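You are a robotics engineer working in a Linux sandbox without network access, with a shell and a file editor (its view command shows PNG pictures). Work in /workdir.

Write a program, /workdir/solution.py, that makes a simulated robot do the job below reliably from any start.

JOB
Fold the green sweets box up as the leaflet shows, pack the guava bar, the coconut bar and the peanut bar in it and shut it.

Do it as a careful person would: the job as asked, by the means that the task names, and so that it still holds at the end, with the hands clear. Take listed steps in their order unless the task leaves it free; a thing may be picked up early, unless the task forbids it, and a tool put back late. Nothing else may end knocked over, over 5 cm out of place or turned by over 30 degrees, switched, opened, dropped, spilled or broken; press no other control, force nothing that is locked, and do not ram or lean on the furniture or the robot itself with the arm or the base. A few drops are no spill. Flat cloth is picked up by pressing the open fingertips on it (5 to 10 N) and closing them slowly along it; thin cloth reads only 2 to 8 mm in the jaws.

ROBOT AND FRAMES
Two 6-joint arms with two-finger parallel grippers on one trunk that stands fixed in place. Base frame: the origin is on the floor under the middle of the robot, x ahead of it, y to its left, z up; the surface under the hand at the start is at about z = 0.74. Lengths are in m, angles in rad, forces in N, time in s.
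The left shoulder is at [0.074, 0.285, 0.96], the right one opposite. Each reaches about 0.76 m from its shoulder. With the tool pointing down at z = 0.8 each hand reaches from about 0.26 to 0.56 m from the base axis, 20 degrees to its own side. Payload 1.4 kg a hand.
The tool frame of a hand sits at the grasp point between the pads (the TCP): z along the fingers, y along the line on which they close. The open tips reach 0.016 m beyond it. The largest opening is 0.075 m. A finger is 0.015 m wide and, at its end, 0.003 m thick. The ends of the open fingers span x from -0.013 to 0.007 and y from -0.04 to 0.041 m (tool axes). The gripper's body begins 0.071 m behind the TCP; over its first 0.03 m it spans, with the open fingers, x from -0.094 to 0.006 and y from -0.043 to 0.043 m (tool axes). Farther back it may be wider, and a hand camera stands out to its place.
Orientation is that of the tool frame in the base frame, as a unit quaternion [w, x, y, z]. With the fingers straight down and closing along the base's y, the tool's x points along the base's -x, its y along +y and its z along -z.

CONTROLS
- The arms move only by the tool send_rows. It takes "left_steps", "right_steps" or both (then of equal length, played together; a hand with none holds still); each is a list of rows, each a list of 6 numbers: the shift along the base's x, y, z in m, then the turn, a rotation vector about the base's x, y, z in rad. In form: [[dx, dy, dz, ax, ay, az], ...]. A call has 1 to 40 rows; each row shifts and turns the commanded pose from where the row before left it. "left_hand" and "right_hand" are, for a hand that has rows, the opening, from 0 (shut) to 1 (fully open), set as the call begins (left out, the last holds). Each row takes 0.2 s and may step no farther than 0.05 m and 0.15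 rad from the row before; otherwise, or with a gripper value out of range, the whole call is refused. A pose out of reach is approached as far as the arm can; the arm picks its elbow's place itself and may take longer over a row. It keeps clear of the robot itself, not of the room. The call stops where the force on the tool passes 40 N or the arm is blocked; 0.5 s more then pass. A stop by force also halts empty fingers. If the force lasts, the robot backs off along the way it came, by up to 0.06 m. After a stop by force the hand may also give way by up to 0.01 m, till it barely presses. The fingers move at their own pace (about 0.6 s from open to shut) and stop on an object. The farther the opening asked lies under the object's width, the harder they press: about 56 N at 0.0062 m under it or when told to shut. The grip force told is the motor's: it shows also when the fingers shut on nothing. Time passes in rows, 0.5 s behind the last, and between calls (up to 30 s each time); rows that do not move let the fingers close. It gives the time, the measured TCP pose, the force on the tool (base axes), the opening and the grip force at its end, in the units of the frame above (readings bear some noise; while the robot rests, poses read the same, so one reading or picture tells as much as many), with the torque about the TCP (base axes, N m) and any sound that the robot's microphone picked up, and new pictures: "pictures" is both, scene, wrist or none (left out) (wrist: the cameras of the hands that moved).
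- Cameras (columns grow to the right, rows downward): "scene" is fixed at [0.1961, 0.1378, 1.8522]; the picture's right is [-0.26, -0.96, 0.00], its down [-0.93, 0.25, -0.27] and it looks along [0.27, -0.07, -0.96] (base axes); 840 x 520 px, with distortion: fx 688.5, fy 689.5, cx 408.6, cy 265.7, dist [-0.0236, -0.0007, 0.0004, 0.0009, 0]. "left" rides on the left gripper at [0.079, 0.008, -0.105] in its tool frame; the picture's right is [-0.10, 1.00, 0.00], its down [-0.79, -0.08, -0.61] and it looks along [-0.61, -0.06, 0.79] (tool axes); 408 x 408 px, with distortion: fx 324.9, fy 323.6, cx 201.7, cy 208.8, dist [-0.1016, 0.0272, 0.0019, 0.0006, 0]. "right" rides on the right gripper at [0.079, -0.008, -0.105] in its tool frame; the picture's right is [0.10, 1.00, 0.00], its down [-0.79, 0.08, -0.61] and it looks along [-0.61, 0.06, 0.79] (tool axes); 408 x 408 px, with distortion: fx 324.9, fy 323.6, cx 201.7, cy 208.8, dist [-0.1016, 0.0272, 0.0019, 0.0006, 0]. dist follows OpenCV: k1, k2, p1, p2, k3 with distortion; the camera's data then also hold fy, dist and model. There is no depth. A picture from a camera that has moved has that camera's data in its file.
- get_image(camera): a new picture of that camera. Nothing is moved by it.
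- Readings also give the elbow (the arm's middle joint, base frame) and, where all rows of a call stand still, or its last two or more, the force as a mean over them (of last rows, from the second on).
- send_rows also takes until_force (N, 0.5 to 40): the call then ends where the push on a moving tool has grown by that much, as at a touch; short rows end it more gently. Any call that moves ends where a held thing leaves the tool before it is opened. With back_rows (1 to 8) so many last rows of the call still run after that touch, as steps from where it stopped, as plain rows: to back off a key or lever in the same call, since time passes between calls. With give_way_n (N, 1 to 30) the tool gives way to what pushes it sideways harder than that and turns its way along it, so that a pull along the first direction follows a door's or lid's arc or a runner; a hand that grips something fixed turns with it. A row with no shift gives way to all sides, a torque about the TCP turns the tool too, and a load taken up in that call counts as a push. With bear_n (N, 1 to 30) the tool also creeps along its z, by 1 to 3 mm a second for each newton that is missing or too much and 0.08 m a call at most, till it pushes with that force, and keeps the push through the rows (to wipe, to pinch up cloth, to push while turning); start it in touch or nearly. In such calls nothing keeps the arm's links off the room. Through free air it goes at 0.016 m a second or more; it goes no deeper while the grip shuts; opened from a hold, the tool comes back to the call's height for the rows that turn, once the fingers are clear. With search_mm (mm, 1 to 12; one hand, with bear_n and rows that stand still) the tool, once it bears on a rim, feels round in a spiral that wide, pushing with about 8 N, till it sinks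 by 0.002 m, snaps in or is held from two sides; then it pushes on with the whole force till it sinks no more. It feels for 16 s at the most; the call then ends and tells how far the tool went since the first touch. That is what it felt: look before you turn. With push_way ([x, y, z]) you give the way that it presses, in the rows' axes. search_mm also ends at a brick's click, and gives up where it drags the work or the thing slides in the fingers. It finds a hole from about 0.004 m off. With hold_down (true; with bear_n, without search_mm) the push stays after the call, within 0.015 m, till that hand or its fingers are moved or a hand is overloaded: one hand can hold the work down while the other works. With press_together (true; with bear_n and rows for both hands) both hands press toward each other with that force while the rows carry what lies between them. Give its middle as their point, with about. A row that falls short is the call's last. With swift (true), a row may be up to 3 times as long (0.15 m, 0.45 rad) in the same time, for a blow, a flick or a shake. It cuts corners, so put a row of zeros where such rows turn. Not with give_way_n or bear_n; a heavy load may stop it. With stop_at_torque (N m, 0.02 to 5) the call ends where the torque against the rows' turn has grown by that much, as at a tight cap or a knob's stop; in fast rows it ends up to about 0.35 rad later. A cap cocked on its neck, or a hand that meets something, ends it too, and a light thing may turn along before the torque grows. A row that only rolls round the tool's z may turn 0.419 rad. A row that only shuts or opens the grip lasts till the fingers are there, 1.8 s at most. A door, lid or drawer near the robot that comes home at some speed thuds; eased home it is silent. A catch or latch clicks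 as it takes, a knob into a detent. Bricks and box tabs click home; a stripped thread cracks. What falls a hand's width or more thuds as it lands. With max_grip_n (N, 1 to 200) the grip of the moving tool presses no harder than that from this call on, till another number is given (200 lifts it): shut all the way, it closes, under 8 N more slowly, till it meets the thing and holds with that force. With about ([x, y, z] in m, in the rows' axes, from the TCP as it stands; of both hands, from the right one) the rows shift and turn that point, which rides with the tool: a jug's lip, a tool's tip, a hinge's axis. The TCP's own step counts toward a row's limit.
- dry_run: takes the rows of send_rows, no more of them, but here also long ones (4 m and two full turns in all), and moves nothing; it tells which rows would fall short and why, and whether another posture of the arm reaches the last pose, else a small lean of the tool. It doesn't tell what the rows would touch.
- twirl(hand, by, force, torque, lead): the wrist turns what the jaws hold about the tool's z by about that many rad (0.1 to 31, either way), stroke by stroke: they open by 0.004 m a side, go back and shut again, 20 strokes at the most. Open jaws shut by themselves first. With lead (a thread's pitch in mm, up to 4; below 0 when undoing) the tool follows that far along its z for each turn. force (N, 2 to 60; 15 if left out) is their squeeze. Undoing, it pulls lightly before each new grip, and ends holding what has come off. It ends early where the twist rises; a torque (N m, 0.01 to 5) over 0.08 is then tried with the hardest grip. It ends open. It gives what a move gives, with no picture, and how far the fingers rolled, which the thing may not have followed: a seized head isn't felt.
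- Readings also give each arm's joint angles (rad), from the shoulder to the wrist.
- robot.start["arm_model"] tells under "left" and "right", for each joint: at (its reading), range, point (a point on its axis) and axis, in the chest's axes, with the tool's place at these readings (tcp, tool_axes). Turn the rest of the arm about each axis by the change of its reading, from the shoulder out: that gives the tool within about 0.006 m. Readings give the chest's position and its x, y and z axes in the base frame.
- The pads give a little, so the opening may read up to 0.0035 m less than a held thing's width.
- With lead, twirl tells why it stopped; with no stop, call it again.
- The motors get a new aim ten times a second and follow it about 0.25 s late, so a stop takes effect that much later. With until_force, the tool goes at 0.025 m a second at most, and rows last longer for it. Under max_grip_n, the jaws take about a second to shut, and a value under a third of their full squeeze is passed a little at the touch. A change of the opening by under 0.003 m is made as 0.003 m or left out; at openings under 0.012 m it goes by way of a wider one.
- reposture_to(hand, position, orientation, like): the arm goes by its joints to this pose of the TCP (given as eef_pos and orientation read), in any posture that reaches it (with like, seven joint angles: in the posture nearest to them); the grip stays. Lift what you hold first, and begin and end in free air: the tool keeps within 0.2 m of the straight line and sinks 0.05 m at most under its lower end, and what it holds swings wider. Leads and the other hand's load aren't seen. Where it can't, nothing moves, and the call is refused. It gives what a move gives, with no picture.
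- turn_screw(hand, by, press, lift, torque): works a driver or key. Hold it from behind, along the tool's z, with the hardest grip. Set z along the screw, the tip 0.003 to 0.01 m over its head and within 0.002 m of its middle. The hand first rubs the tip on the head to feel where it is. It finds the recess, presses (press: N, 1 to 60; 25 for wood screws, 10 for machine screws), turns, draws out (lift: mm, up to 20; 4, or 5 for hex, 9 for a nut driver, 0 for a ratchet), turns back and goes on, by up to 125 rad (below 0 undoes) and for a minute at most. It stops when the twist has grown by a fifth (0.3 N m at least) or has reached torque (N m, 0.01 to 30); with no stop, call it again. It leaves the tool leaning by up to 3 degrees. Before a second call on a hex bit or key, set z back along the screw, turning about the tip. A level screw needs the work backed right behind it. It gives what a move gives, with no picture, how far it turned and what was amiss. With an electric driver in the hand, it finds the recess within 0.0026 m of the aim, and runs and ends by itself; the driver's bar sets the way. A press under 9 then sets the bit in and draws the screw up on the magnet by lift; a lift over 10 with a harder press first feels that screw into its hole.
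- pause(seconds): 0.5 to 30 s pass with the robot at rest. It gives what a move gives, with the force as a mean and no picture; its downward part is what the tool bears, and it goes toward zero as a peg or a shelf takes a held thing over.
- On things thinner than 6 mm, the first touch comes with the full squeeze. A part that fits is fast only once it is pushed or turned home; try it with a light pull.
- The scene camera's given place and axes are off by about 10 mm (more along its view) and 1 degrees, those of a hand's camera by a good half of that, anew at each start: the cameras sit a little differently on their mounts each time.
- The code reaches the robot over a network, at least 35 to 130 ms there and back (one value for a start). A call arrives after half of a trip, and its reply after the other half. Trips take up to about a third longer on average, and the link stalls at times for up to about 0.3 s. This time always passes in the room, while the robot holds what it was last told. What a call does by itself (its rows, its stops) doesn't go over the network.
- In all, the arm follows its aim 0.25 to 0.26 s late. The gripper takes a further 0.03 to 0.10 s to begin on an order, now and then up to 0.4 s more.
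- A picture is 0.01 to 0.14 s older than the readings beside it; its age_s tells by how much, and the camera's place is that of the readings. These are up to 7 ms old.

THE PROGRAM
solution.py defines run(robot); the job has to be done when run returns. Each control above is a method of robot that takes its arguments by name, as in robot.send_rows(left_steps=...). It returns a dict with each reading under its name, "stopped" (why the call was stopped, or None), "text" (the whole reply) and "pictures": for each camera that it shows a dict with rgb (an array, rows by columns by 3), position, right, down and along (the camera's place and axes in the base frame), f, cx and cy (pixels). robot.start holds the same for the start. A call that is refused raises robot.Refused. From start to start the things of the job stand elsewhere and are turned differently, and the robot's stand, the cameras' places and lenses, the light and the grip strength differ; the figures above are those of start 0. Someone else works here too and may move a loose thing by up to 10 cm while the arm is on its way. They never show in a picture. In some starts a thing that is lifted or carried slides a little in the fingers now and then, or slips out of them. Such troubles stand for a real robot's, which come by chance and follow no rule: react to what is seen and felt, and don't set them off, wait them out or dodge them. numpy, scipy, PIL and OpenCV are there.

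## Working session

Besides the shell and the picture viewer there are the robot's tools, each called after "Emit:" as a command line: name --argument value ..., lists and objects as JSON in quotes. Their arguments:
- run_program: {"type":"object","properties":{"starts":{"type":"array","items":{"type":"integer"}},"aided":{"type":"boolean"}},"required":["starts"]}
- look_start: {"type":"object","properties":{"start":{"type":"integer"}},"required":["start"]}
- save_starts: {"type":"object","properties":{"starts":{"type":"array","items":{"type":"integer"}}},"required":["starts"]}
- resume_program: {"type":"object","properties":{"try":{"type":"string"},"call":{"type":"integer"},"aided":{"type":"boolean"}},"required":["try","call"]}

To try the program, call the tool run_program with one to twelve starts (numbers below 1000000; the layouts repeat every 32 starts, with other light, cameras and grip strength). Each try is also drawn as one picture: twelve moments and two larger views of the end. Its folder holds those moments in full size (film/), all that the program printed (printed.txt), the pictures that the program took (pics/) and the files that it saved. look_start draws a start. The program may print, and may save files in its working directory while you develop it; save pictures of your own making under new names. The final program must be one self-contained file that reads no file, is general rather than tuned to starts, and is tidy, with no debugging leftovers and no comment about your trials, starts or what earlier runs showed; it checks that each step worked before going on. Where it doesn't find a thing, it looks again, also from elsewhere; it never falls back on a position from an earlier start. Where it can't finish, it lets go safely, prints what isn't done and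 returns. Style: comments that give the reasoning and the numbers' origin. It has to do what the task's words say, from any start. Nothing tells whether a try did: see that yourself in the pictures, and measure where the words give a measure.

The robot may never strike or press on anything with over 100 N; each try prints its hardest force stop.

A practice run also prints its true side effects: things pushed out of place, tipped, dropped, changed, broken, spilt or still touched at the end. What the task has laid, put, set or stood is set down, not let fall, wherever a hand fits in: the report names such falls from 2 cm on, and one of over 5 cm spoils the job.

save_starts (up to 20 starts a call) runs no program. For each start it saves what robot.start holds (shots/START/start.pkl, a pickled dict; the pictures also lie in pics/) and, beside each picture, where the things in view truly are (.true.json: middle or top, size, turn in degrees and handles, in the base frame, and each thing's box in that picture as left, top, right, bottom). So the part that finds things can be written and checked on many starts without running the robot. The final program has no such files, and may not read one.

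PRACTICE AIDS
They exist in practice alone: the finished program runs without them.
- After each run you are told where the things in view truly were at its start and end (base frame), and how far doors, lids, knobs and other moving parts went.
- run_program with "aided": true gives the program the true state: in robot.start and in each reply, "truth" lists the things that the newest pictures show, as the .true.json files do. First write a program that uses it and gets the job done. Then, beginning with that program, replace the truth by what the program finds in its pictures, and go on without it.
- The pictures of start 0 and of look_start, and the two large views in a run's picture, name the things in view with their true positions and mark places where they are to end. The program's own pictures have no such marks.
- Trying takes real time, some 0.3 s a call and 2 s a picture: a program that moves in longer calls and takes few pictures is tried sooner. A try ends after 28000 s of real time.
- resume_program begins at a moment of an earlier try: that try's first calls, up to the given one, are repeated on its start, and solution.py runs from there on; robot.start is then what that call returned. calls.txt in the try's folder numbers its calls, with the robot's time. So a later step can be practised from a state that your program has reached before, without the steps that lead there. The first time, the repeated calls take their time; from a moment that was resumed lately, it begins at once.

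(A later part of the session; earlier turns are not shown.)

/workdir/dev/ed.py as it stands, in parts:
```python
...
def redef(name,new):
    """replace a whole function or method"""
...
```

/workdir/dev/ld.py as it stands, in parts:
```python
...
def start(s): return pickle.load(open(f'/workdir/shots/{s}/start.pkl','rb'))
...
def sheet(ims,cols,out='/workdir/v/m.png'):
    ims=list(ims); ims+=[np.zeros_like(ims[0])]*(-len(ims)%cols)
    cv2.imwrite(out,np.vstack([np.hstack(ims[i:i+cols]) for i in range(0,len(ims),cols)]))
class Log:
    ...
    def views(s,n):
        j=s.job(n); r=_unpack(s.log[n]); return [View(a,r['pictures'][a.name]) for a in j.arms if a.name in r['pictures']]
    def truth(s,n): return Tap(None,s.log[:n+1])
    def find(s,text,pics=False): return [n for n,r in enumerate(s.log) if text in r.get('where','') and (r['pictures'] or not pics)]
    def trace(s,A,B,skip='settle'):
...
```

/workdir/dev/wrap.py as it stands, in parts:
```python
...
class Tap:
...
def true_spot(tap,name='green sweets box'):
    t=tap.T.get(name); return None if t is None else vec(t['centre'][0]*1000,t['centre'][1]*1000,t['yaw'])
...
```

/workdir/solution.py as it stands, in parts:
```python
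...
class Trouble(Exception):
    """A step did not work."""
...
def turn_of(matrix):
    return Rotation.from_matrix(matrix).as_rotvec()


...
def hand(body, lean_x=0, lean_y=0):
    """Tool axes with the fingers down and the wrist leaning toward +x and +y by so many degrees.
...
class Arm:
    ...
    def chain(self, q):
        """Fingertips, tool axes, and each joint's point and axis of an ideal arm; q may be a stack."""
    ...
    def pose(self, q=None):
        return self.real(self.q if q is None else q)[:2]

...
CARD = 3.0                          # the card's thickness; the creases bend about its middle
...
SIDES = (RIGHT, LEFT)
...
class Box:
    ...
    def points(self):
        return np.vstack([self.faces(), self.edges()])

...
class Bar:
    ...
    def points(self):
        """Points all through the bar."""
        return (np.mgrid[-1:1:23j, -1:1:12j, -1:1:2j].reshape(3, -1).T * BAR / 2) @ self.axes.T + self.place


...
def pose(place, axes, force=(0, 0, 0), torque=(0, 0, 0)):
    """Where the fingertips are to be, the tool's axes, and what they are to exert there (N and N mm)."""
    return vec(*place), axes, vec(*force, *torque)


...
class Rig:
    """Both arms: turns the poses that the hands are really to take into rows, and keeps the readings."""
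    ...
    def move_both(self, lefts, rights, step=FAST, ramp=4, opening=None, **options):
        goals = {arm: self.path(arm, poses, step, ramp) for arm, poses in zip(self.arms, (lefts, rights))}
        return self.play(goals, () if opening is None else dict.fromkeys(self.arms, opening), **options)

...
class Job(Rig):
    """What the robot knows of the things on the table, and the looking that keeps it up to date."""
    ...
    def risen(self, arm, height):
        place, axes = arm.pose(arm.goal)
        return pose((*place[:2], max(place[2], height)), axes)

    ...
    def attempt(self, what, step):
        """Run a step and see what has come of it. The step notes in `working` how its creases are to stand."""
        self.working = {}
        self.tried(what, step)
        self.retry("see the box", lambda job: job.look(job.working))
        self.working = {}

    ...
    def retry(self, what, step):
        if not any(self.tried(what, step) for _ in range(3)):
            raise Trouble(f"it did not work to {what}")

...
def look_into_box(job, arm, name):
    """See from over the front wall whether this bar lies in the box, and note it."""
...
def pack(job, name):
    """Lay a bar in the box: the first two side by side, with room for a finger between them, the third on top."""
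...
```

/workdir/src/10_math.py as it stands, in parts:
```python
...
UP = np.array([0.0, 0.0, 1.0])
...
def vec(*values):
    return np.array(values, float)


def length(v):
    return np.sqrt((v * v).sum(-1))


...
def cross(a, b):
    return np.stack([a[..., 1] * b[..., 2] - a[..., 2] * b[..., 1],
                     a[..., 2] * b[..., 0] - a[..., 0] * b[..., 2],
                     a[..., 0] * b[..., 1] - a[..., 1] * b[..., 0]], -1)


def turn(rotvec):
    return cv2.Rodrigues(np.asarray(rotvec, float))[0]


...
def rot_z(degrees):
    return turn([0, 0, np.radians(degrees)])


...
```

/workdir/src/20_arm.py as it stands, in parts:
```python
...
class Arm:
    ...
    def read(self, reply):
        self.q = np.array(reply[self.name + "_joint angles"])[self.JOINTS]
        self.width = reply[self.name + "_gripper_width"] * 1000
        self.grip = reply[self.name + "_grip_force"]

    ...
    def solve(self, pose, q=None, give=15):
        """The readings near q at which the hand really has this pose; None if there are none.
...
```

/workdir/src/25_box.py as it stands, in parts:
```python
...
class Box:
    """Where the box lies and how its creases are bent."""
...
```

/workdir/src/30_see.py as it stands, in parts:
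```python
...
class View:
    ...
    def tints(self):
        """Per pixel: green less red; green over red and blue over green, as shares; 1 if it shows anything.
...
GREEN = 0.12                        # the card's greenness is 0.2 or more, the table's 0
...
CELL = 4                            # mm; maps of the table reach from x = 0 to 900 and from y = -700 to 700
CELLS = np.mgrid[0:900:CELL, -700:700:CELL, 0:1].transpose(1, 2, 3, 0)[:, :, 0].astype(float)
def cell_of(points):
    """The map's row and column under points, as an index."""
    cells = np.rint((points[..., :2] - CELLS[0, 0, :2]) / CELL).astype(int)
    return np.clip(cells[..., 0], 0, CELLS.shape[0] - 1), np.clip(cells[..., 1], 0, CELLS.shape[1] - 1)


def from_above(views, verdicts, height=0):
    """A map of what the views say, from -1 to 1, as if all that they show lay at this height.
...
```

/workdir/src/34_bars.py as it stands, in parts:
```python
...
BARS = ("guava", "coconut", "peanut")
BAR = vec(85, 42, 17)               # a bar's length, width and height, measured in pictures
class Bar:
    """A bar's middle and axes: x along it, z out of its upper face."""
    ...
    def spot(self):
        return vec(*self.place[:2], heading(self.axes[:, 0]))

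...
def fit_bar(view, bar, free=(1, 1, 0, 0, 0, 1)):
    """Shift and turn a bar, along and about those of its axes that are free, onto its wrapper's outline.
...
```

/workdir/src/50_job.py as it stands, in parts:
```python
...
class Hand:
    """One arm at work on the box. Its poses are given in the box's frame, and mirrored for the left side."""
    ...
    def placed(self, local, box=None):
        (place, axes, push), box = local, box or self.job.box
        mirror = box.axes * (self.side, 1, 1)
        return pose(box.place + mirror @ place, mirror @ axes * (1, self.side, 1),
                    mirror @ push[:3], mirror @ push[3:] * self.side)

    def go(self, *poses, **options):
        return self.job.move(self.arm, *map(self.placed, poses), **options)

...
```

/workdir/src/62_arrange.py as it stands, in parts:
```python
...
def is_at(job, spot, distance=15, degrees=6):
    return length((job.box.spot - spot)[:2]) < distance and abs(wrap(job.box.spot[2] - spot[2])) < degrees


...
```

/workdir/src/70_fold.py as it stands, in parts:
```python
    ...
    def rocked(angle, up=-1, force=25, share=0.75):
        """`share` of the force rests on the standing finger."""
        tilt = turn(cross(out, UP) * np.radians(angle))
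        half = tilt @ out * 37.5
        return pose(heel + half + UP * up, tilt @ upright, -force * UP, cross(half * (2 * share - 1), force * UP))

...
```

```bash
cd /workdir && dev/e <<'E'
rep("    fit_bar.e=edges\n","")
redef('search_bar','''
def search_bar(views, name, allowed):
    """The likeliest place of a bar among the allowed cells, and by how much it stands out there."""
    votes = from_above(views, [verdict(view, name, -2) for view in views], BAR[2])
    square = np.mgrid[-16:17, -16:17, 0:1].transpose(1, 2, 3, 0)[:, :, 0] * CELL
    best = None, -np.inf
    for yaw in range(-90, 90, 6):
        beyond = (np.abs(square @ rot_z(yaw)) - BAR / 2).max(2)
        face, ring = beyond < 0, (beyond > 3) & (beyond < 15)
        score = np.where(allowed, cv2.filter2D(votes, -1, face / face.sum() - ring / ring.sum()), -3)
        if score.max() > best[1]:
            best = Bar(name, CELLS.reshape(-1, 3)[score.argmax()] + UP * BAR[2] / 2, rot_z(yaw)), score.max()
    return best
''')
rep("fit_bar(view, search_bar([view], name, near))","fit_bar(view, search_bar([view], name, near)[0])")
redef('margin','''
def margin(view, what): pass
''')
rep('''def margin(view, what): pass


''','')
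redef('verdict','''
def verdict(view, what, least=-1):
    """Per pixel: how surely it shows this thing, from `least` to 1, and whether it shows anything.

    The numbers are the tints that lie midway between the thing's own and those of its surroundings.
    """
    _, green, blue, shows = view.tints.transpose(2, 0, 1)
    margins = {"card": [(green - GREEN) / 0.05],
               "table": [(0.08 - np.abs(green)) / 0.02, (0.028 - blue) / 0.01, (blue + 0.15) / 0.02],
               "guava": [(-0.18 - green) / 0.1, (blue + 0.12) / 0.05],
               "peanut": [(-0.27 - blue) / 0.1, (green + 0.25) / 0.05],
               "coconut": [(blue - 0.028) / 0.02, (green + 0.1) / 0.05]}[what]
    return np.dstack([np.clip(np.min(margins, axis=0), least, 1), shows])
''')
E
cat > /tmp/sv.py <<'E'
np.set_printoptions(precision=2)
for run in ('061_start11','061_start14','061_start1'):
    L=Log.__new__(Log); L.dir='/workdir/runs/'+run; L.log=pickle.load(open(L.dir+'/log.pkl','rb')); L.tap=Tap(None,L.log[:1])
    for n in L.find('survey',True)[3::4]:
        j=L.job(max(n,20)); vs=[v for k in range(n-3,n+1) for v in L.views(k)]
        for v in vs: v.arm.errors=getattr(j,v.arm.name).errors; v.arm.table_colour=getattr(j,v.arm.name).table_colour
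        print(' survey',n,end=' ')
        for name in BARS:
            b,s=search_bar(vs,name,j.table.support>15); t=true_spot(L.truth(n),name+' bar')
            b2,s2=search_bar(vs,name,(j.table.support>15)&(length(CELLS-b.place)>75))
            tb=true_spot(L.truth(n)); loc=(b.place-j.box.place)@j.box.axes; tl=((t-tb)*(1,1,0))@rot_z(tb[2])
            print(name[0],'%.2f/%.2f'%(s,s2),'ok' if length((b.spot-t)[:2])<40 else 'BAD%s'%b.spot.round(),(loc[:2].round(),tl[:2].round()) if length(tl)<80 else '',end=' | ')
        print()
E
dev/x < /tmp/sv.py; cat dev/dry.py
```

```text
 survey 5 g 1.78/0.91 ok  | c 2.35/1.01 ok  | p 2.31/1.00 ok  | 
 survey 69 g 1.76/0.88 ok  | c 2.15/0.99 ok  | p 2.35/0.98 ok  | 
 survey 146 g 1.75/0.87 ok  | c 2.14/1.14 ok  | p 2.20/0.97 ok  | 
 survey 338 g 1.84/0.87 ok  | c 2.14/1.13 ok  | p 2.25/0.98 ok  | 
 survey 395 g 2.40/0.87 ok (array([-25.,   8.]), array([-25.,   7.])) | c 2.19/1.22 ok  | p 2.19/0.98 ok  | 
 survey 425 g 2.45/0.84 ok (array([-27.,   8.]), array([-25.,   8.])) | c 2.12/1.16 ok (array([21.,  1.]), array([26.,  1.])) | p 2.24/0.97 ok  | 
 survey 436 g 2.41/0.90 ok (array([ 15., -48.]), array([-25.,   8.])) | c 1.68/1.21 ok (array([ 79., -59.]), array([ 37., -11.])) | p 2.24/1.01 ok  | 
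 survey 445 g 2.39/0.87 ok (array([ 15., -48.]), array([-25.,   8.])) | c 1.69/1.08 ok (array([ 75., -63.]), array([ 37., -11.])) | p 2.21/0.98 ok  | 
 survey 468 g 2.45/0.85 ok (array([-27.,   6.]), array([-26.,   7.])) | c 1.67/1.11 ok (array([33., -2.]), array([ 37., -12.])) | p 2.20/0.95 ok  | 
 survey 481 g 2.47/0.84 ok (array([-26.,   6.]), array([-26.,   7.])) | c 1.69/1.17 ok (array([34., -2.]), array([ 37., -12.])) | p 2.25/0.94 ok  | 
 survey 5 g 1.95/0.92 ok  | c 2.42/0.97 ok  | p 2.38/1.03 ok  | 
 survey 78 g 2.06/0.81 ok  | c 2.11/0.84 ok  | p 2.51/0.91 ok  | 
 survey 156 g 2.01/0.81 ok  | c 2.19/0.82 ok  | p 2.47/0.91 ok  | 
 survey 5 g 2.29/0.84 ok  | c 2.12/1.26 ok  | p 2.42/0.94 ok  | 
 survey 51 g 2.30/0.80 ok  | c 1.85/1.21 ok  | p 2.44/0.89 ok  | 
 survey 107 g 1.95/0.79 ok  | c 1.84/1.25 ok  | p 2.41/0.89 ok  | 
"""run an experiment offline against an ideal robot, to catch reach errors"""
import sys,pickle,numpy as np,os
src=open('/workdir/solution.py').read(); G={'__name__':'x'}; exec(src,G)
RES=G['RESUME']; log=pickle.load(open(f'/workdir/runs/{RES[0]}/log.pkl','rb'))
class Rb:
    start=log[RES[1]-1]
    def send_rows(s,**k):
        r=dict(s.start); r['truth']=[]; r['text']=''; r['stopped']=None
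        for a in s.x.arms:
            q=a.goal; r[a.name+'_joint angles']=[q[0],q[1],0,*q[2:]]
        return r
    def pause(s,**k): return s.send_rows()
rb=Rb(); x=G['X'](rb); rb.x=x; G['X'].say=lambda *a,**k:None
G['exp'](x); print('reach ok',x.n)
```

```bash
cd /workdir && dev/e <<'E'
rep("    votes = from_above(views, [verdict(view, name, -2) for view in views], BAR[2])\n","    votes = from_above(views, [verdict(view, name, -2) + np.float32((2, 0)) for view in views], BAR[2])\n")
E
dev/x < /tmp/sv.py; python - <<'E'
import pickle
S=pickle.load(open('/workdir/shots/0/start.pkl','rb')); print(S.keys())
E
grep -n "dry_run" dev/*.py | head
```

```text
 survey 5 g 1.78/0.12 ok  | c 2.37/1.15 ok  | p 2.32/0.10 ok  | 
 survey 69 g 1.77/0.12 ok  | c 2.16/1.09 ok  | p 2.36/0.16 ok  | 
 survey 146 g 1.76/0.12 ok  | c 2.14/1.30 ok  | p 2.20/0.41 ok  | 
 survey 338 g 1.84/0.12 ok  | c 2.14/1.30 ok  | p 2.25/0.36 ok  | 
 survey 395 g 2.41/0.13 ok (array([-25.,   8.]), array([-25.,   7.])) | c 2.11/1.38 ok  | p 2.20/0.37 ok  | 
 survey 425 g 2.46/0.13 ok (array([-27.,   8.]), array([-25.,   8.])) | c 2.11/1.35 ok (array([21.,  1.]), array([26.,  1.])) | p 2.25/0.37 ok  | 
 survey 436 g 2.43/0.13 ok (array([ 15., -48.]), array([-25.,   8.])) | c 1.68/1.38 ok (array([ 79., -59.]), array([ 37., -11.])) | p 2.25/0.37 ok  | 
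 survey 445 g 2.41/0.12 ok (array([ 15., -48.]), array([-25.,   8.])) | c 1.69/1.24 ok (array([ 75., -59.]), array([ 37., -11.])) | p 2.22/0.39 ok  | 
 survey 468 g 2.46/0.14 ok (array([-27.,   6.]), array([-26.,   7.])) | c 1.66/1.26 ok (array([33., -2.]), array([ 37., -12.])) | p 2.21/0.36 ok  | 
 survey 481 g 2.47/0.13 ok (array([-26.,   6.]), array([-26.,   7.])) | c 1.69/1.38 ok (array([34., -2.]), array([ 37., -12.])) | p 2.25/0.36 ok  | 
 survey 5 g 1.97/0.19 ok  | c 2.41/0.98 ok  | p 2.38/0.11 ok  | 
 survey 78 g 2.05/0.17 ok  | c 2.10/0.86 ok  | p 2.49/0.10 ok  | 
 survey 156 g 2.01/0.16 ok  | c 2.17/0.82 ok  | p 2.46/0.45 ok  | 
 survey 5 g 2.29/0.37 ok  | c 2.15/1.42 ok  | p 2.42/0.20 ok  | 
 survey 51 g 2.30/0.41 ok  | c 1.86/1.41 ok  | p 2.44/0.20 ok  | 
 survey 107 g 1.93/0.39 ok  | c 1.84/1.36 ok  | p 2.42/0.18 ok  | 
dict_keys(['stopped', 'text', 't', 'left_eef_pos', 'left_orientation', 'left_ft_force', 'left_moment', 'left_gripper_width', 'left_grip_force', 'left_joint angles', 'left_elbow', 'right_eef_pos', 'right_orientation', 'right_ft_force', 'right_moment', 'right_gripper_width', 'right_grip_force', 'right_joint angles', 'right_elbow', 'chest position', 'chest axes', 'pictures', 'arm_model'])
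dev/e1.py:35:    print(robot.dry_run(right_steps=[[0.5,0,0,0,0,0]])['text'])
dev/e12.py:10:            t=x.robot.dry_run(right_steps=rows)['text']
dev/e4.py:24:        try: r=x.robot.dry_run(**call)
dev/trunk.py:11:            r=rob.dry_run(left_steps=[np.r_[((p-H[:,2]*16)-(p0-R0[:,2]*16))/1000,turn_of(H@R0.T)].tolist()])
```

```bash
cd /workdir && dev/x <<'E'
ims=[]
for run,n in (('061_start11',425),('061_start11',468),('061_start1',51),('061_start15',474)):
    L=Log.__new__(Log); L.dir='/workdir/runs/'+run; L.log=pickle.load(open(L.dir+'/log.pkl','rb')); L.tap=Tap(None,L.log[:1])
    j=L.job(n); vs=[v for k in range(n-3,n+1) for v in L.views(k)]
    b,s=search_bar(vs,'coconut',j.table.support>15); b2,s2=search_bar(vs,'coconut',(j.table.support>15)&(length(CELLS-b.place)>75))
    blue=from_above(vs,[np.dstack([v.tints[...,2]+0.1,v.tints[...,3]]) for v in vs],17)-0.1
    im=cv2.applyColorMap(np.clip((blue+0.1)/0.2*255,0,255).astype(np.uint8),cv2.COLORMAP_JET)
    def teal(v):
        _,g,bl,sh=v.tints.transpose(2,0,1)
        return np.dstack([np.clip(np.minimum((g-0.06)/0.06,(bl-0.0)/0.02),0,1),sh])
    t=from_above(vs,[teal(v) for v in vs],17); im2=cv2.cvtColor(np.clip(t*500,0,255).astype(np.uint8),cv2.COLOR_GRAY2BGR)
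    for bb,c in ((b,(255,255,255)),(b2,(0,0,0))):
        i,k=cell_of(bb.place); cv2.circle(im,(int(k),int(i)),15,c,1)
    ims.append(cv2.resize(np.hstack([im,im2])[::-1,::-1],None,fx=1.6,fy=1.6))
sheet(ims,1)
E
```

```text
(no output)
```

View /workdir/v/m.png

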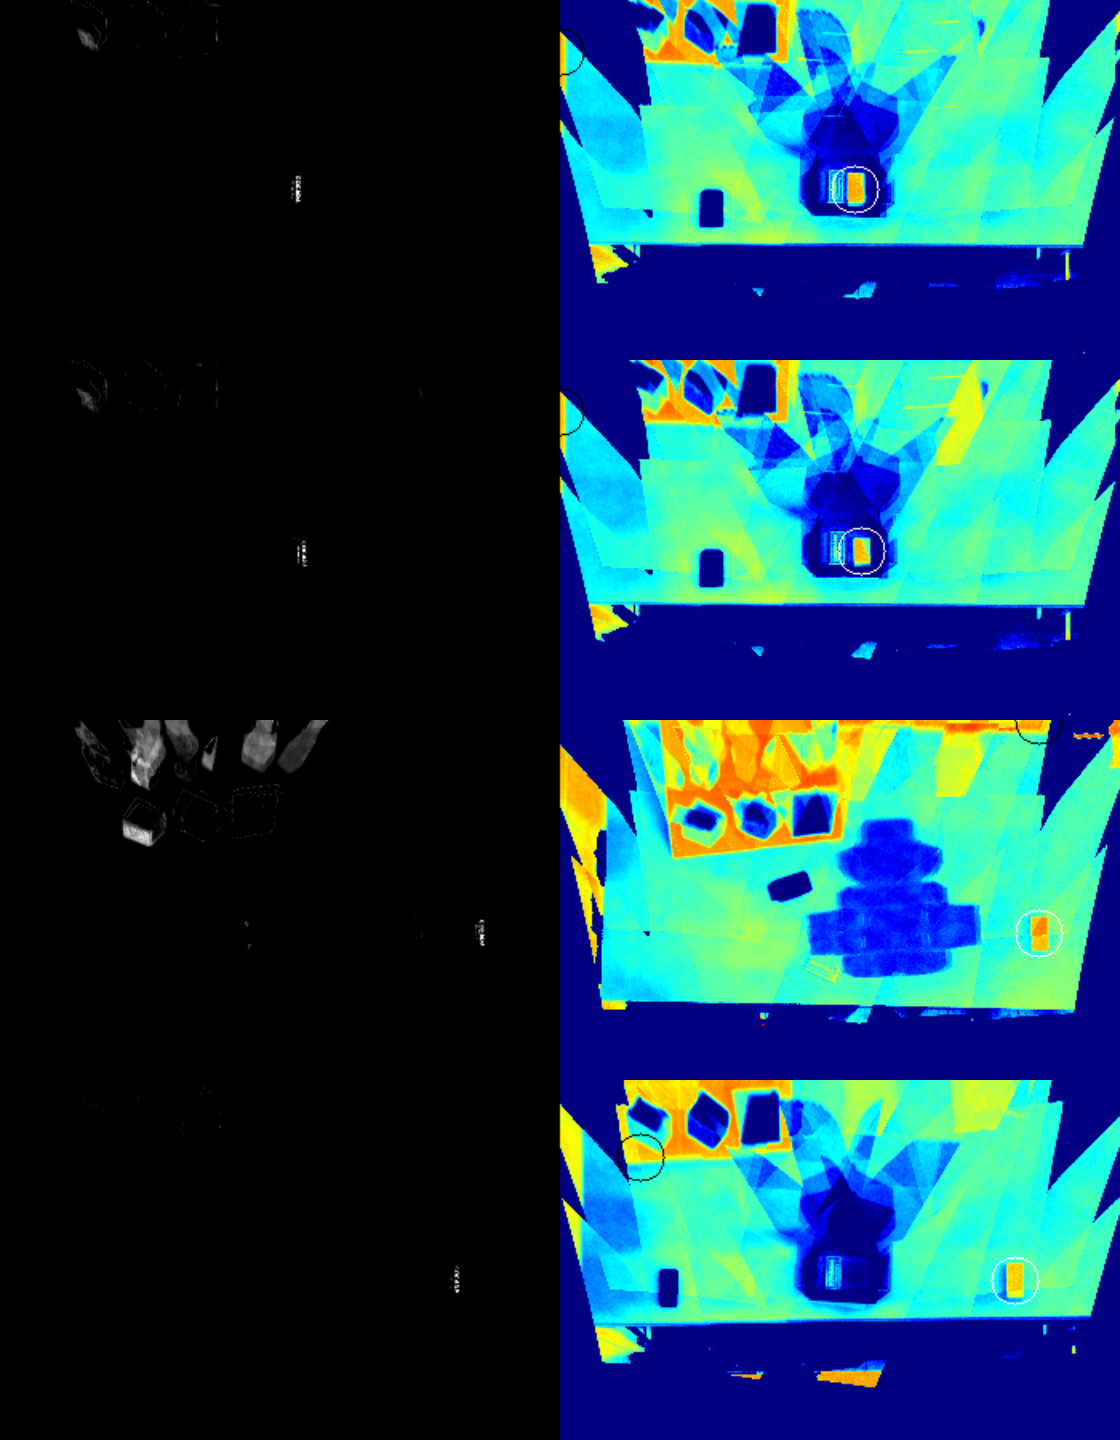

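```bash
cd /workdir && dev/e <<'E'
redef('find_bars','''
    def find_bars(self, views=None):
        """Find the bars that are not yet packed, in the box or on the table. Returns the views."""
        views = views or self.survey()
        local = (CELLS - self.box.place) @ self.box.axes
        inside = (np.abs(local[..., :2]) < (65, 45)).all(2) & bool(self.locked)
        in_reach = np.minimum(*(length(CELLS - arm.points[0] * (1, 1, 0)) for arm in self.arms)) < 700
        for name in BARS:
            if name not in self.packed:
                bar, contrast = search_bar(views, name, inside)
                if contrast > 1:    # a bar stands out by 1.7 or more, anything else in the box by 0.5 at most
                    self.packed[name] = (bar.points() - self.box.place) @ self.box.axes
                    self.bars.pop(name, None)
                else:
                    self.bars[name] = search_bar(views, name, in_reach & (self.table.support > 15))[0]
        return views
''')
rep('''        self.bars, self.packed = {}, []
''','''        self.bars = {}              # those on the table
        self.packed = {}            # those in the box, as points in its frame
        self.surveys = 0
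''')
redef('survey','''
    def survey(self):
        """Views of the whole table, from higher up than the box's lid can stand, and from other places each time."""
        views, aside = [], (0, 30, -30)[self.surveys % 3]
        self.surveys += 1
        self.move_both(*([self.risen(arm, 200)] for arm in self.arms))
        for x, y, lean in ((250, 130, 8), (250, 380, 8), (380, 380, -10), (380, 130, -10)):
            stations = [[pose((x, y * arm.side + aside, 255), hand(0, lean))] for arm in self.arms]
            views += self.move_both(*stations, opening=75, look=True)
        return views
''')
redef('look_into_box','''
def place_in_box(job):
    """Where the next bar goes (x, height): beside the others if a finger has room between them, else on top."""
    if not job.packed:
        return -27, CARD
    taken = np.vstack([*job.packed.values()])[:, 0]
    for side in SIDES:
        # Half a bar and a finger take 27 mm; from x = 32 on, the outer finger's flank would rub on the wall.
        nearest = (taken * side).max() + 27
        if nearest < 32:
            return side * min(nearest + 5, 32), CARD
    layers = 1 if np.ptp(taken) > 1.8 * BAR[1] else len(job.packed)
    return (taken.min() + taken.max()) / 2, CARD + layers * BAR[2]
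''')
rep('''    """Lay a bar in the box: the first two side by side, with room for a finger between them, the third on top."""''','''    """Lay a bar in the box, lifting it no sooner and no higher than the walls ask."""''')
rep("    x, height = ((-27, CARD), (27, CARD), (0, CARD + BAR[2]))[len(job.packed)]\n","    x, height = place_in_box(job)\n")
rep("    look_into_box(job, arm, name)\n","")
redef('ensure','''
    def ensure(self, what, done, step, before=None, after=None, tries=4):
        """Attempt a step till it is seen to be done."""
        for _ in range(tries):
            if before and not done():
                before(self)
            if not done():
                self.attempt(what, step)
                if after:
                    self.retry(what, after)
        if not done():
            raise Trouble(f"it did not work to {what}")
''')
redef('pack_bars','''
def pack_bars(job):
    for name in BARS:
        job.ensure(f"pack the {name} bar", lambda: name in job.packed, lambda job: pack(job, name),
                   before=set_straight, after=Job.find_bars, tries=6)
''')
E
cat > dev/d1.py <<'E'
def exp(job): pass
def run(robot):
    import pickle
    log=pickle.load(open('/workdir/runs/061_start14/log.pkl','rb'))
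    rig=Rig(robot); out=open('dry.txt','w')
    first=next(n for n,r in enumerate(log) if r.get('where','').startswith('pry'))
    for arm in rig.arms:
        keys=[]
        for n,r in enumerate(log):
            if n>=first and arm.name+'_steps' in r['call'] and not re.match('settle|survey|rest',r['where']):
                q=r['state']['arms'][arm is rig.right]['command']; p,R=arm.chain(q)[:2]; p=p-R[:,2]*16
                if abs(p[1])<300 and (not keys or length(p-keys[-1][2])>8 or length(turn_of(R@keys[-1][3].T))>.08): keys.append((n,r['where'].split()[0],p,R))
        p0,R0=arm.chain(arm.q)[:2]; p0=p0-R0[:,2]*16
        for dx,dy in ((0,0),(-20,0),(-40,0),(-60,0),(0,-40),(-20,-40),(-40,-40),(0,-80),(-20,-80),(-20,40),(-40,40),(-60,40),(30,0),(0,50)):
            bad=[]; i=0
            while i<len(keys):
                rows=[]; p,R=p0,R0; d=a=0; part=[]
                for n,w,pp,RR in keys[i:i+40]:
                    pp=pp+(dx,dy,0); row=np.r_[(pp-p)/1000,turn_of(RR@R.T)]; d+=length(row[:3]); a+=length(row[3:])
                    if d>3.9 or a>12: break
                    rows.append(row.tolist()); part.append((n,w)); p,R=pp,RR
                i+=len(rows)
                t=robot.dry_run(**{arm.name+'_steps':rows})['text']
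                print(arm.name,dx,dy,part,t,file=out)
    out.close()
E
cat src/*.py dev/d1.py > solution.py
```

```text
(no output)
```

Emit:
run_program --starts '[14]' --aided true

```text
start 14: the program ran to its end; ended at 14 s after 112 calls; force stops 0; side effects: none; picture: runs/062_start14/film.png
truly, at the start (base frame, m): green sweets box middle [0.419, -0.032, 0.741], turned -101.0 degrees; green sweets box inside top [0.422, -0.033, 0.743], turned -101.0 degrees; coconut bar middle [0.444, -0.407, 0.748], turned 122.0 degrees; peanut bar middle [0.597, 0.099, 0.748], turned -7.0 degrees; green sweets box right wall top middle [0.391, -0.18, 0.741], turned to 0.0 degrees (shut 90.0, open 0.0); green sweets box right inner wall middle [0.385, -0.213, 0.741], turned to 0.0 degrees (shut 90.0, open 0.0); green sweets box right outer wall middle [0.397, -0.146, 0.741], turned to -0.0 degrees (shut 90.0, open 0.0); green sweets box right front ear middle [0.314, -0.12, 0.741], turned to -0.0 degrees (shut 90.0, open 0.0); green sweets box right back ear middle [0.484, -0.152, 0.741], turned to 0.0 degrees (shut 90.0, open 0.0); green sweets box front wall middle [0.332, -0.016, 0.741], turned to 0.0 degrees (shut 90.0, open 0.0); green sweets box back wall middle [0.505, -0.049, 0.741], turned to -0.0 degrees (shut 90.0, open 0.0); green sweets box right lid wing middle [0.573, -0.158, 0.741], turned to 0.0 degrees (shut 90.0, open 0.0); green sweets box lid middle [0.59, -0.065, 0.741], turned to -0.0 degrees (shut 90.0, open 0.0); green sweets box left front ear middle [0.353, 0.087, 0.741], turned to -0.0 degrees (shut 90.0, open 0.0); green sweets box left outer wall middle [0.44, 0.081, 0.741], turned to -0.0 degrees (shut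 90.0, open 0.0); green sweets box left back ear middle [0.523, 0.055, 0.741], turned to 0.0 degrees (shut 90.0, open 0.0)
truly, at the end (base frame, m): green sweets box middle [0.419, -0.032, 0.741], turned -101.0 degrees; green sweets box inside top [0.422, -0.033, 0.743], turned -101.0 degrees; coconut bar middle [0.444, -0.407, 0.748], turned 122.0 degrees; peanut bar middle [0.597, 0.099, 0.748], turned -7.0 degrees; green sweets box right wall top middle [0.391, -0.18, 0.741], turned to 0.0 degrees (shut 90.0, open 0.0); green sweets box right inner wall middle [0.385, -0.213, 0.741], turned to 0.0 degrees (shut 90.0, open 0.0); green sweets box right outer wall middle [0.397, -0.146, 0.741], turned to -0.0 degrees (shut 90.0, open 0.0); green sweets box right front ear middle [0.314, -0.12, 0.741], turned to -0.0 degrees (shut 90.0, open 0.0); green sweets box right back ear middle [0.484, -0.152, 0.741], turned to 0.0 degrees (shut 90.0, open 0.0); green sweets box front wall middle [0.332, -0.016, 0.741], turned to 0.0 degrees (shut 90.0, open 0.0); green sweets box back wall middle [0.505, -0.049, 0.741], turned to -0.0 degrees (shut 90.0, open 0.0); green sweets box right lid wing middle [0.573, -0.158, 0.741], turned to 0.0 degrees (shut 90.0, open 0.0); green sweets box lid middle [0.59, -0.065, 0.741], turned to -0.0 degrees (shut 90.0, open 0.0); green sweets box left front ear middle [0.353, 0.087, 0.741], turned to -0.0 degrees (shut 90.0, open 0.0); green sweets box left outer wall middle [0.44, 0.081, 0.741], turned to -0.0 degrees (shut 90.0, open 0.0); green sweets box left back ear middle [0.523, 0.055, 0.741], turned to 0.0 degrees (shut 90.0, open 0.0)
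truly, parts that move: green sweets box right wall top turns from 90 (shut) to 0 (open) degrees: 0 at the start, 0 to 0 on the way, 0 at the end; green sweets box right inner wall turns from 90 (shut) to 0 (open) degrees: 0 at the start, 0 to 0 on the way, 0 at the end; green sweets box right outer wall turns from 90 (shut) to 0 (open) degrees: -0 at the start, -0 to -0 on the way, -0 at the end; green sweets box right front ear turns from 90 (shut) to 0 (open) degrees: -0 at the start, -0 to -0 on the way, -0 at the end; green sweets box right back ear turns from 90 (shut) to 0 (open) degrees: 0 at the start, 0 to 0 on the way, 0 at the end; green sweets box front wall turns from 90 (shut) to 0 (open) degrees: 0 at the start, 0 to 0 on the way, 0 at the end; green sweets box back wall turns from 90 (shut) to 0 (open) degrees: -0 at the start, -0 to -0 on the way, -0 at the end; green sweets box right lid wing turns from 90 (shut) to 0 (open) degrees: 0 at the start, 0 to 0 on the way, 0 at the end
```

```bash
cd /workdir && python - <<'E'
import re,collections
t=open('runs/062_start14/dry.txt').read()
parts=re.split(r'(?m)^(?=(?:left|right) -?\d+ -?\d+ \[)',t)[1:]
print(parts[0][-700:])
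res=collections.defaultdict(list)
for p in parts:
    m=re.match(r'(left|right) (-?\d+) (-?\d+) (\[.*?\]) (.*)',p,re.S)
    keys=eval(m[4])
    for r in re.finditer(r'row (\d+): ([^;]*); short by ([\d.]+) m and ([\d.]+) rad',m[5]):
        n,w=keys[int(r[1])-1]; res[m[1],m[2],m[3]].append(f"{w}:{'B' if 'body' in r[2] else 'R'}{float(r[3])*1000:.0f}/{float(r[4])*57:.0f}")
    res[m[1],m[2],m[3]]+=[]
for k,v in res.items(): print(*k,' '.join(dict.fromkeys(v)))
E
```

```text
left 0 0 [(104, 'pry:17'), (107, 'pry:18'), (109, 'pry:20'), (111, 'pry:24'), (112, 'pry:25'), (113, 'pry:26'), (114, 'look:10'), (129, 'raise_walls:19'), (131, 'raise_walls:20'), (133, 'raise_walls:22'), (134, 'raise_walls:23'), (146, 'raise_walls:40'), (150, 'raise_walls:44'), (151, 'look:10'), (174, 'look:10'), (175, 'hold_down:2'), (177, 'hold_down:3'), (191, 'lift_off:2'), (192, 'look:10'), (199, 'fold_ears:15'), (201, 'fold_ears:16'), (202, 'fold_ears:17'), (203, 'fold_ears:20'), (204, 'fold_ears:21'), (205, 'fold_ears:15'), (210, 'fold_ears:16'), (211, 'fold_ears:17'), (212, 'fold_ears:20'), (213, 'fold_ears:21'), (215, 'look:10')] every row is in reach

left 0 0 
left -20 0 
left -40 0 pry:20:B32/5
left -60 0 pry:20:B80/13 fold_side:25:B22/4
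left 0 -40 look_into_box:3:R34/11
left -20 -40 look_into_box:3:R38/12
left -40 -40 pry:20:B31/5 look_into_box:3:R36/12
left 0 -80 pry:24:R17/4 pack:14:R35/0
left -20 -80 pry:24:R18/5 pack:14:R37/0
left -20 40 
left -40 40 pry:20:B32/5
left -60 40 pry:20:B80/13 fold_side:25:B22/4
left 30 0 fold_wing:16:R67/35
left 0 50 fold_wing:16:R47/24
right 0 0 
right -20 0 
right -40 0 
right -60 0 fold_side:25:B9/2
right 0 -40 
right -20 -40 
right -40 -40 
right 0 -80 fold_wing:16:R60/35
right -20 -80 fold_wing:16:R28/16 bend_tuck:12:R4/3
right -20 40 
right -40 40 fold_wing:22:R9/1
right -60 40 fold_side:25:B9/2 fold_wing:22:R16/1
right 30 0 fold_wing:16:R47/28 shut_lid:27:R17/0
right 0 50 shut_lid:27:R19/0
```

```bash
cd /workdir && dev/x <<'E'
L=Log('061_start15'); j=L.job(135); arm=j.left
for bx,by in ((400,20),(390,20),(370,20),(350,20),(390,-40),(370,-40),(350,-40),(340,-50)):
    j.box=Box(bx,by,-178); row=[]
    for x,pitch in ((35,12),(30,0),(-28,12),(-28,20),(-28,0)):
        w=Hand(j,arm); out=vec(0,-1,0); heel,upright=vec(x,-119.4,3)-out*70,hand(180,pitch); ms=[]; cs=[]
        for angle in (-2.3,20,38):
            tilt=turn(cross(out,UP)*np.radians(angle)); g=w.placed(pose(heel+tilt@out*37.5,tilt@upright)); q=arm.solve(g[:2],give=40)
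            ms.append(99 if q is None else np.degrees(length(turn_of(arm.pose(q)[1]@g[1].T)))); cs.append((g[0]+g[1]@arm.bracket[0])[0])
        row.append('%.0f/%.0f c%.0f m%.2f'%(ms[0],ms[2],min(cs),arm.margin(q) if q is not None else -1))
    print(bx,by,' | '.join(row))
L.trace(132,143); L.trace(153,162); L.trace(171,178)
for n in (139,140,141,142,160,161,176,177): print(n,L.log[n]['left_ft_force'],L.log[n]['stopped'])
E
```

```text
400 20 0/0 c259 m0.21 | 0/2 c287 m0.00 | 0/0 c322 m0.07 | 0/0 c308 m0.31 | 0/7 c345 m0.00
390 20 0/0 c249 m0.22 | 0/1 c277 m0.00 | 0/0 c312 m0.10 | 0/0 c298 m0.33 | 0/6 c335 m0.00
370 20 0/0 c229 m0.25 | 0/0 c257 m0.02 | 0/0 c292 m0.16 | 0/0 c278 m0.36 | 0/4 c315 m0.00
350 20 0/0 c209 m0.27 | 0/0 c237 m0.07 | 0/0 c272 m0.20 | 0/0 c258 m0.38 | 0/2 c295 m0.00
390 -40 0/1 c249 m0.00 | 0/9 c277 m0.00 | 0/6 c312 m0.00 | 0/0 c298 m0.00 | 0/14 c335 m0.00
370 -40 0/0 c229 m0.00 | 0/7 c257 m0.00 | 0/4 c292 m0.00 | 0/0 c278 m0.05 | 0/12 c315 m0.00
350 -40 0/0 c209 m0.03 | 0/6 c237 m0.00 | 0/3 c272 m0.00 | 0/0 c258 m0.09 | 0/10 c295 m0.00
340 -50 0/0 c199 m0.00 | 0/6 c227 m0.00 | 0/3 c262 m0.00 | 0/0 c248 m0.05 | 0/11 c285 m0.00
132 pry:17 L 35,-83,30 g 35,-87,31 F -1,-0,2 w75 box 380,18,-178,1,0  
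133 pry:17 L 36,-85,28 g 35,-87,31 F 2,-1,0 w75  
136 settle:10 L 36,-88,30 g 35,-87,31 F 0,-0,-1 w75  
137 pry:18 L 32,-86,11 g 35,-87,7 F 0,0,2 w75  
139 settle:10 L 34,-87,7 g 35,-87,7 F 0,-0,1 w75  
140 pry:20 L 40,-93,-2 g 35,-87,0 F 0,1,28 w75  
141 pry:21 L 35,-88,4 g 35,-87,0 F -0,0,4 w70 box 380,20,-178,1,0 STOP 
142 release:2 R 110,437,226 g 108,434,229 F 0,1,-1 w75  
153 pry:17 L 39,-84,30 g 35,-87,31 F -1,-0,2 w75 box 380,19,-178,1,0  
154 pry:17 L 40,-85,28 g 35,-87,31 F 1,-0,2 w75  
158 settle:10 L 34,-87,34 g 35,-87,31 F -1,0,0 w75  
159 pry:18 L 34,-87,7 g 35,-87,7 F -0,-1,0 w75  
160 pry:20 L 40,-91,-2 g 35,-87,0 F 1,2,29 w75  
161 pry:21 L 35,-85,4 g 35,-87,0 F 0,0,1 w68 STOP 
162 release:2 R 99,163,190 g 96,166,190 F 1,0,-0 w75  
171 pry:17 L 38,-84,30 g 35,-87,31 F -1,0,1 w75 box 380,17,-178,1,0  
172 pry:17 L 40,-84,29 g 35,-87,31 F 1,-1,0 w75  
174 settle:10 L 36,-86,31 g 35,-87,31 F -2,1,-2 w75  
175 pry:18 L 34,-85,10 g 35,-87,7 F 0,-0,2 w75  
176 settle:10 L 34,-86,8 g 35,-87,7 F 0,0,1 w75  
177 pry:20 L 41,-91,-2 g 35,-87,0 F 1,3,30 w75  
178 pry:21 L 41,-92,-2 g 35,-87,0 F 1,-0,29 w70 box 380,19,-178,1,0  
139 [-0.3, 0.2, 1.0] None
140 [-0.1, -1.3, 28.0] None
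141 [0.1, 0.0, 4.3] stopped in row 1 (left hand): the force on the tool passed its limit at 40 N (the readings are from after the stop); the commanded pose is now the measured one
142 [-0.2, 1.2, 4.3] None
160 [-0.5, -2.1, 28.8] None
161 [-0.3, -0.1, 1.4] stopped in row 1 (left hand): the force on the tool passed its limit at 40 N (the readings are from after the stop); the commanded pose is now the measured one
176 [0.0, -0.3, 0.9] None
177 [-0.6, -2.6, 29.7] None
```

```bash
cd /workdir && dev/e <<'E'
rep('''    # The hands get in each other's way beyond 70 degrees. The soft arms lag by about 5 mm and 4 degrees.
    spots = spots[:sum(np.ptp(spots[:count + 1, 2]) <= 70 for count in range(len(spots)))]
    spots = np.vstack([spots, spots[-1] + np.clip(spots[-1] - spots[-2], (-4, -4, -4), (4, 4, 4))])
''','''    # The soft arms let the blank lag by about 5 mm and 9 degrees. The hands must not turn it by over 75 in all.
    spots = spots[:sum(np.ptp(spots[:count + 1, 2]) <= 66 for count in range(len(spots)))]
    lag = np.clip(spots[-1] - spots[max(0, len(spots) - 6)], (-5, -5, -9), (5, 5, 9))
    spots = np.vstack([spots, spots[-1] + lag / 2, spots[-1] + lag])
''')
rep("    job.box = Box(*spots[-2])\n","    job.box = Box(*spots[-3])\n")
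rep("CROSSWISE = vec(390, 20, -183)","CROSSWISE = vec(390, 20, -180)")
rep("def is_at(job, spot, distance=15, degrees=6):","def is_at(job, spot, distance=15, degrees=5):")
rep('(job.left, "front", 35, -119.4, 12)','(job.left, "front", -28, -119.4, 16)')
rep('''    worker.go(rocked(flat, force=0), rocked(flat), step=6)
''','''    worker.go(rocked(flat, force=0), rocked(flat, force=19), step=6)
''')
rep("LENGTHWISE = vec(420, -20, -90)","LENGTHWISE = vec(415, -20, -90)")
E
dev/x <<'E'
L=Log.__new__(Log); L.dir='/workdir/runs/061_start1'; L.log=pickle.load(open(L.dir+'/log.pkl','rb')); L.tap=Tap(None,L.log[:1])
L.trace(30,44)
for n in range(34,42): print(n,L.log[n]['left_grip_force'],L.log[n]['left_gripper_width'],L.truth(n).T['peanut bar'])
print(open(L.dir+'/printed.txt').read()[-300:])
E
```

```text
30 rest:4 R 277,-96,234 g 278,-99,230 F 0,-1,-0 w68 box 397,-125,-85,0,0  
31 pick_up:12 L -246,119,63 g -245,118,63 F -4,-5,0 w68  
32 pick_up:13 L -256,114,27 g -255,114,27 F 1,1,1 w68  
33 pick_up:15  
34 pick_up:16 L -259,115,3 g -259,116,3 F 0,-0,1 w68  
35 pick_up:17 L -260,113,-1 g -259,116,3 F 1,0,1 w42  
36 pick_up:20 L -258,117,31 g -259,116,31 F 3,4,-2 w38  
37 carry:12 L -258,118,33 g -412,4,31 F -2,-3,0 w11 STOP 
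38 release:2 R 278,-95,235 g 278,-99,230 F -0,0,1 w75  
42 settle:10 R 277,-100,228 g 278,-99,230 F -1,-2,-3 w75  
43 release:2 L -258,118,33 g -258,118,33 F 0,-1,-0 w14  
44 draw_back:3 L -259,117,91 g -259,118,93 F -1,-2,-1 w14  
34 0.0 0.0681 {'name': 'peanut bar', 'centre': [0.494, 0.129, 0.748], 'size': [0.085, 0.042, 0.017], 'yaw': 110.0, 'tilt': 0, 'foot_top_z': [0.74, 0.757]}
35 5.8 0.0419 {'name': 'peanut bar', 'centre': [0.494, 0.129, 0.748], 'size': [0.085, 0.042, 0.017], 'yaw': 110.0, 'tilt': 0, 'foot_top_z': [0.74, 0.757]}
36 0.1 0.038 {'name': 'peanut bar', 'centre': [0.494, 0.133, 0.748], 'size': [0.085, 0.042, 0.017], 'yaw': 109.0, 'tilt': 0, 'foot_top_z': [0.74, 0.757]}
37 0.1 0.0109 {'name': 'peanut bar', 'centre': [0.494, 0.133, 0.748], 'size': [0.085, 0.042, 0.017], 'yaw': 109.0, 'tilt': 0, 'foot_top_z': [0.74, 0.757]}
38 11.3 0.0 {'name': 'peanut bar', 'centre': [0.494, 0.133, 0.748], 'size': [0.085, 0.042, 0.017], 'yaw': 109.0, 'tilt': 0, 'foot_top_z': [0.74, 0.757]}
39 11.7 0.0 {'name': 'peanut bar', 'centre': [0.494, 0.133, 0.748], 'size': [0.085, 0.042, 0.017], 'yaw': 109.0, 'tilt': 0, 'foot_top_z': [0.74, 0.757]}
40 11.6 0.0 {'name': 'peanut bar', 'centre': [0.494, 0.133, 0.748], 'size': [0.085, 0.042, 0.017], 'yaw': 109.0, 'tilt': 0, 'foot_top_z': [0.74, 0.757]}
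41 11.5 0.0 {'name': 'peanut bar', 'centre': [0.494, 0.133, 0.748], 'size': [0.085, 0.042, 0.017], 'yaw': 109.0, 'tilt': 0, 'foot_top_z': [0.74, 0.757]}
troubles 5 | Stopped: it did not work to lift the front's edge. Not done: raise the front and back walls; fold the side walls; pack the bars; shut the box.
```

```bash
cd /workdir && dev/e <<'E'
redef('check_grip','''
def holds_bar(arm):
    return arm.carries and abs(arm.width - BAR[1]) < 5 and arm.grip > 1.5


def check_grip(arm):
    if not holds_bar(arm):
        raise Trouble(f"the {arm.carries} bar is not in the fingers")
''')
rep("            if arm.carries and abs(arm.width - BAR[1]) < 5:\n","            if holds_bar(arm):\n")
E
nproc
```

```text
2
```

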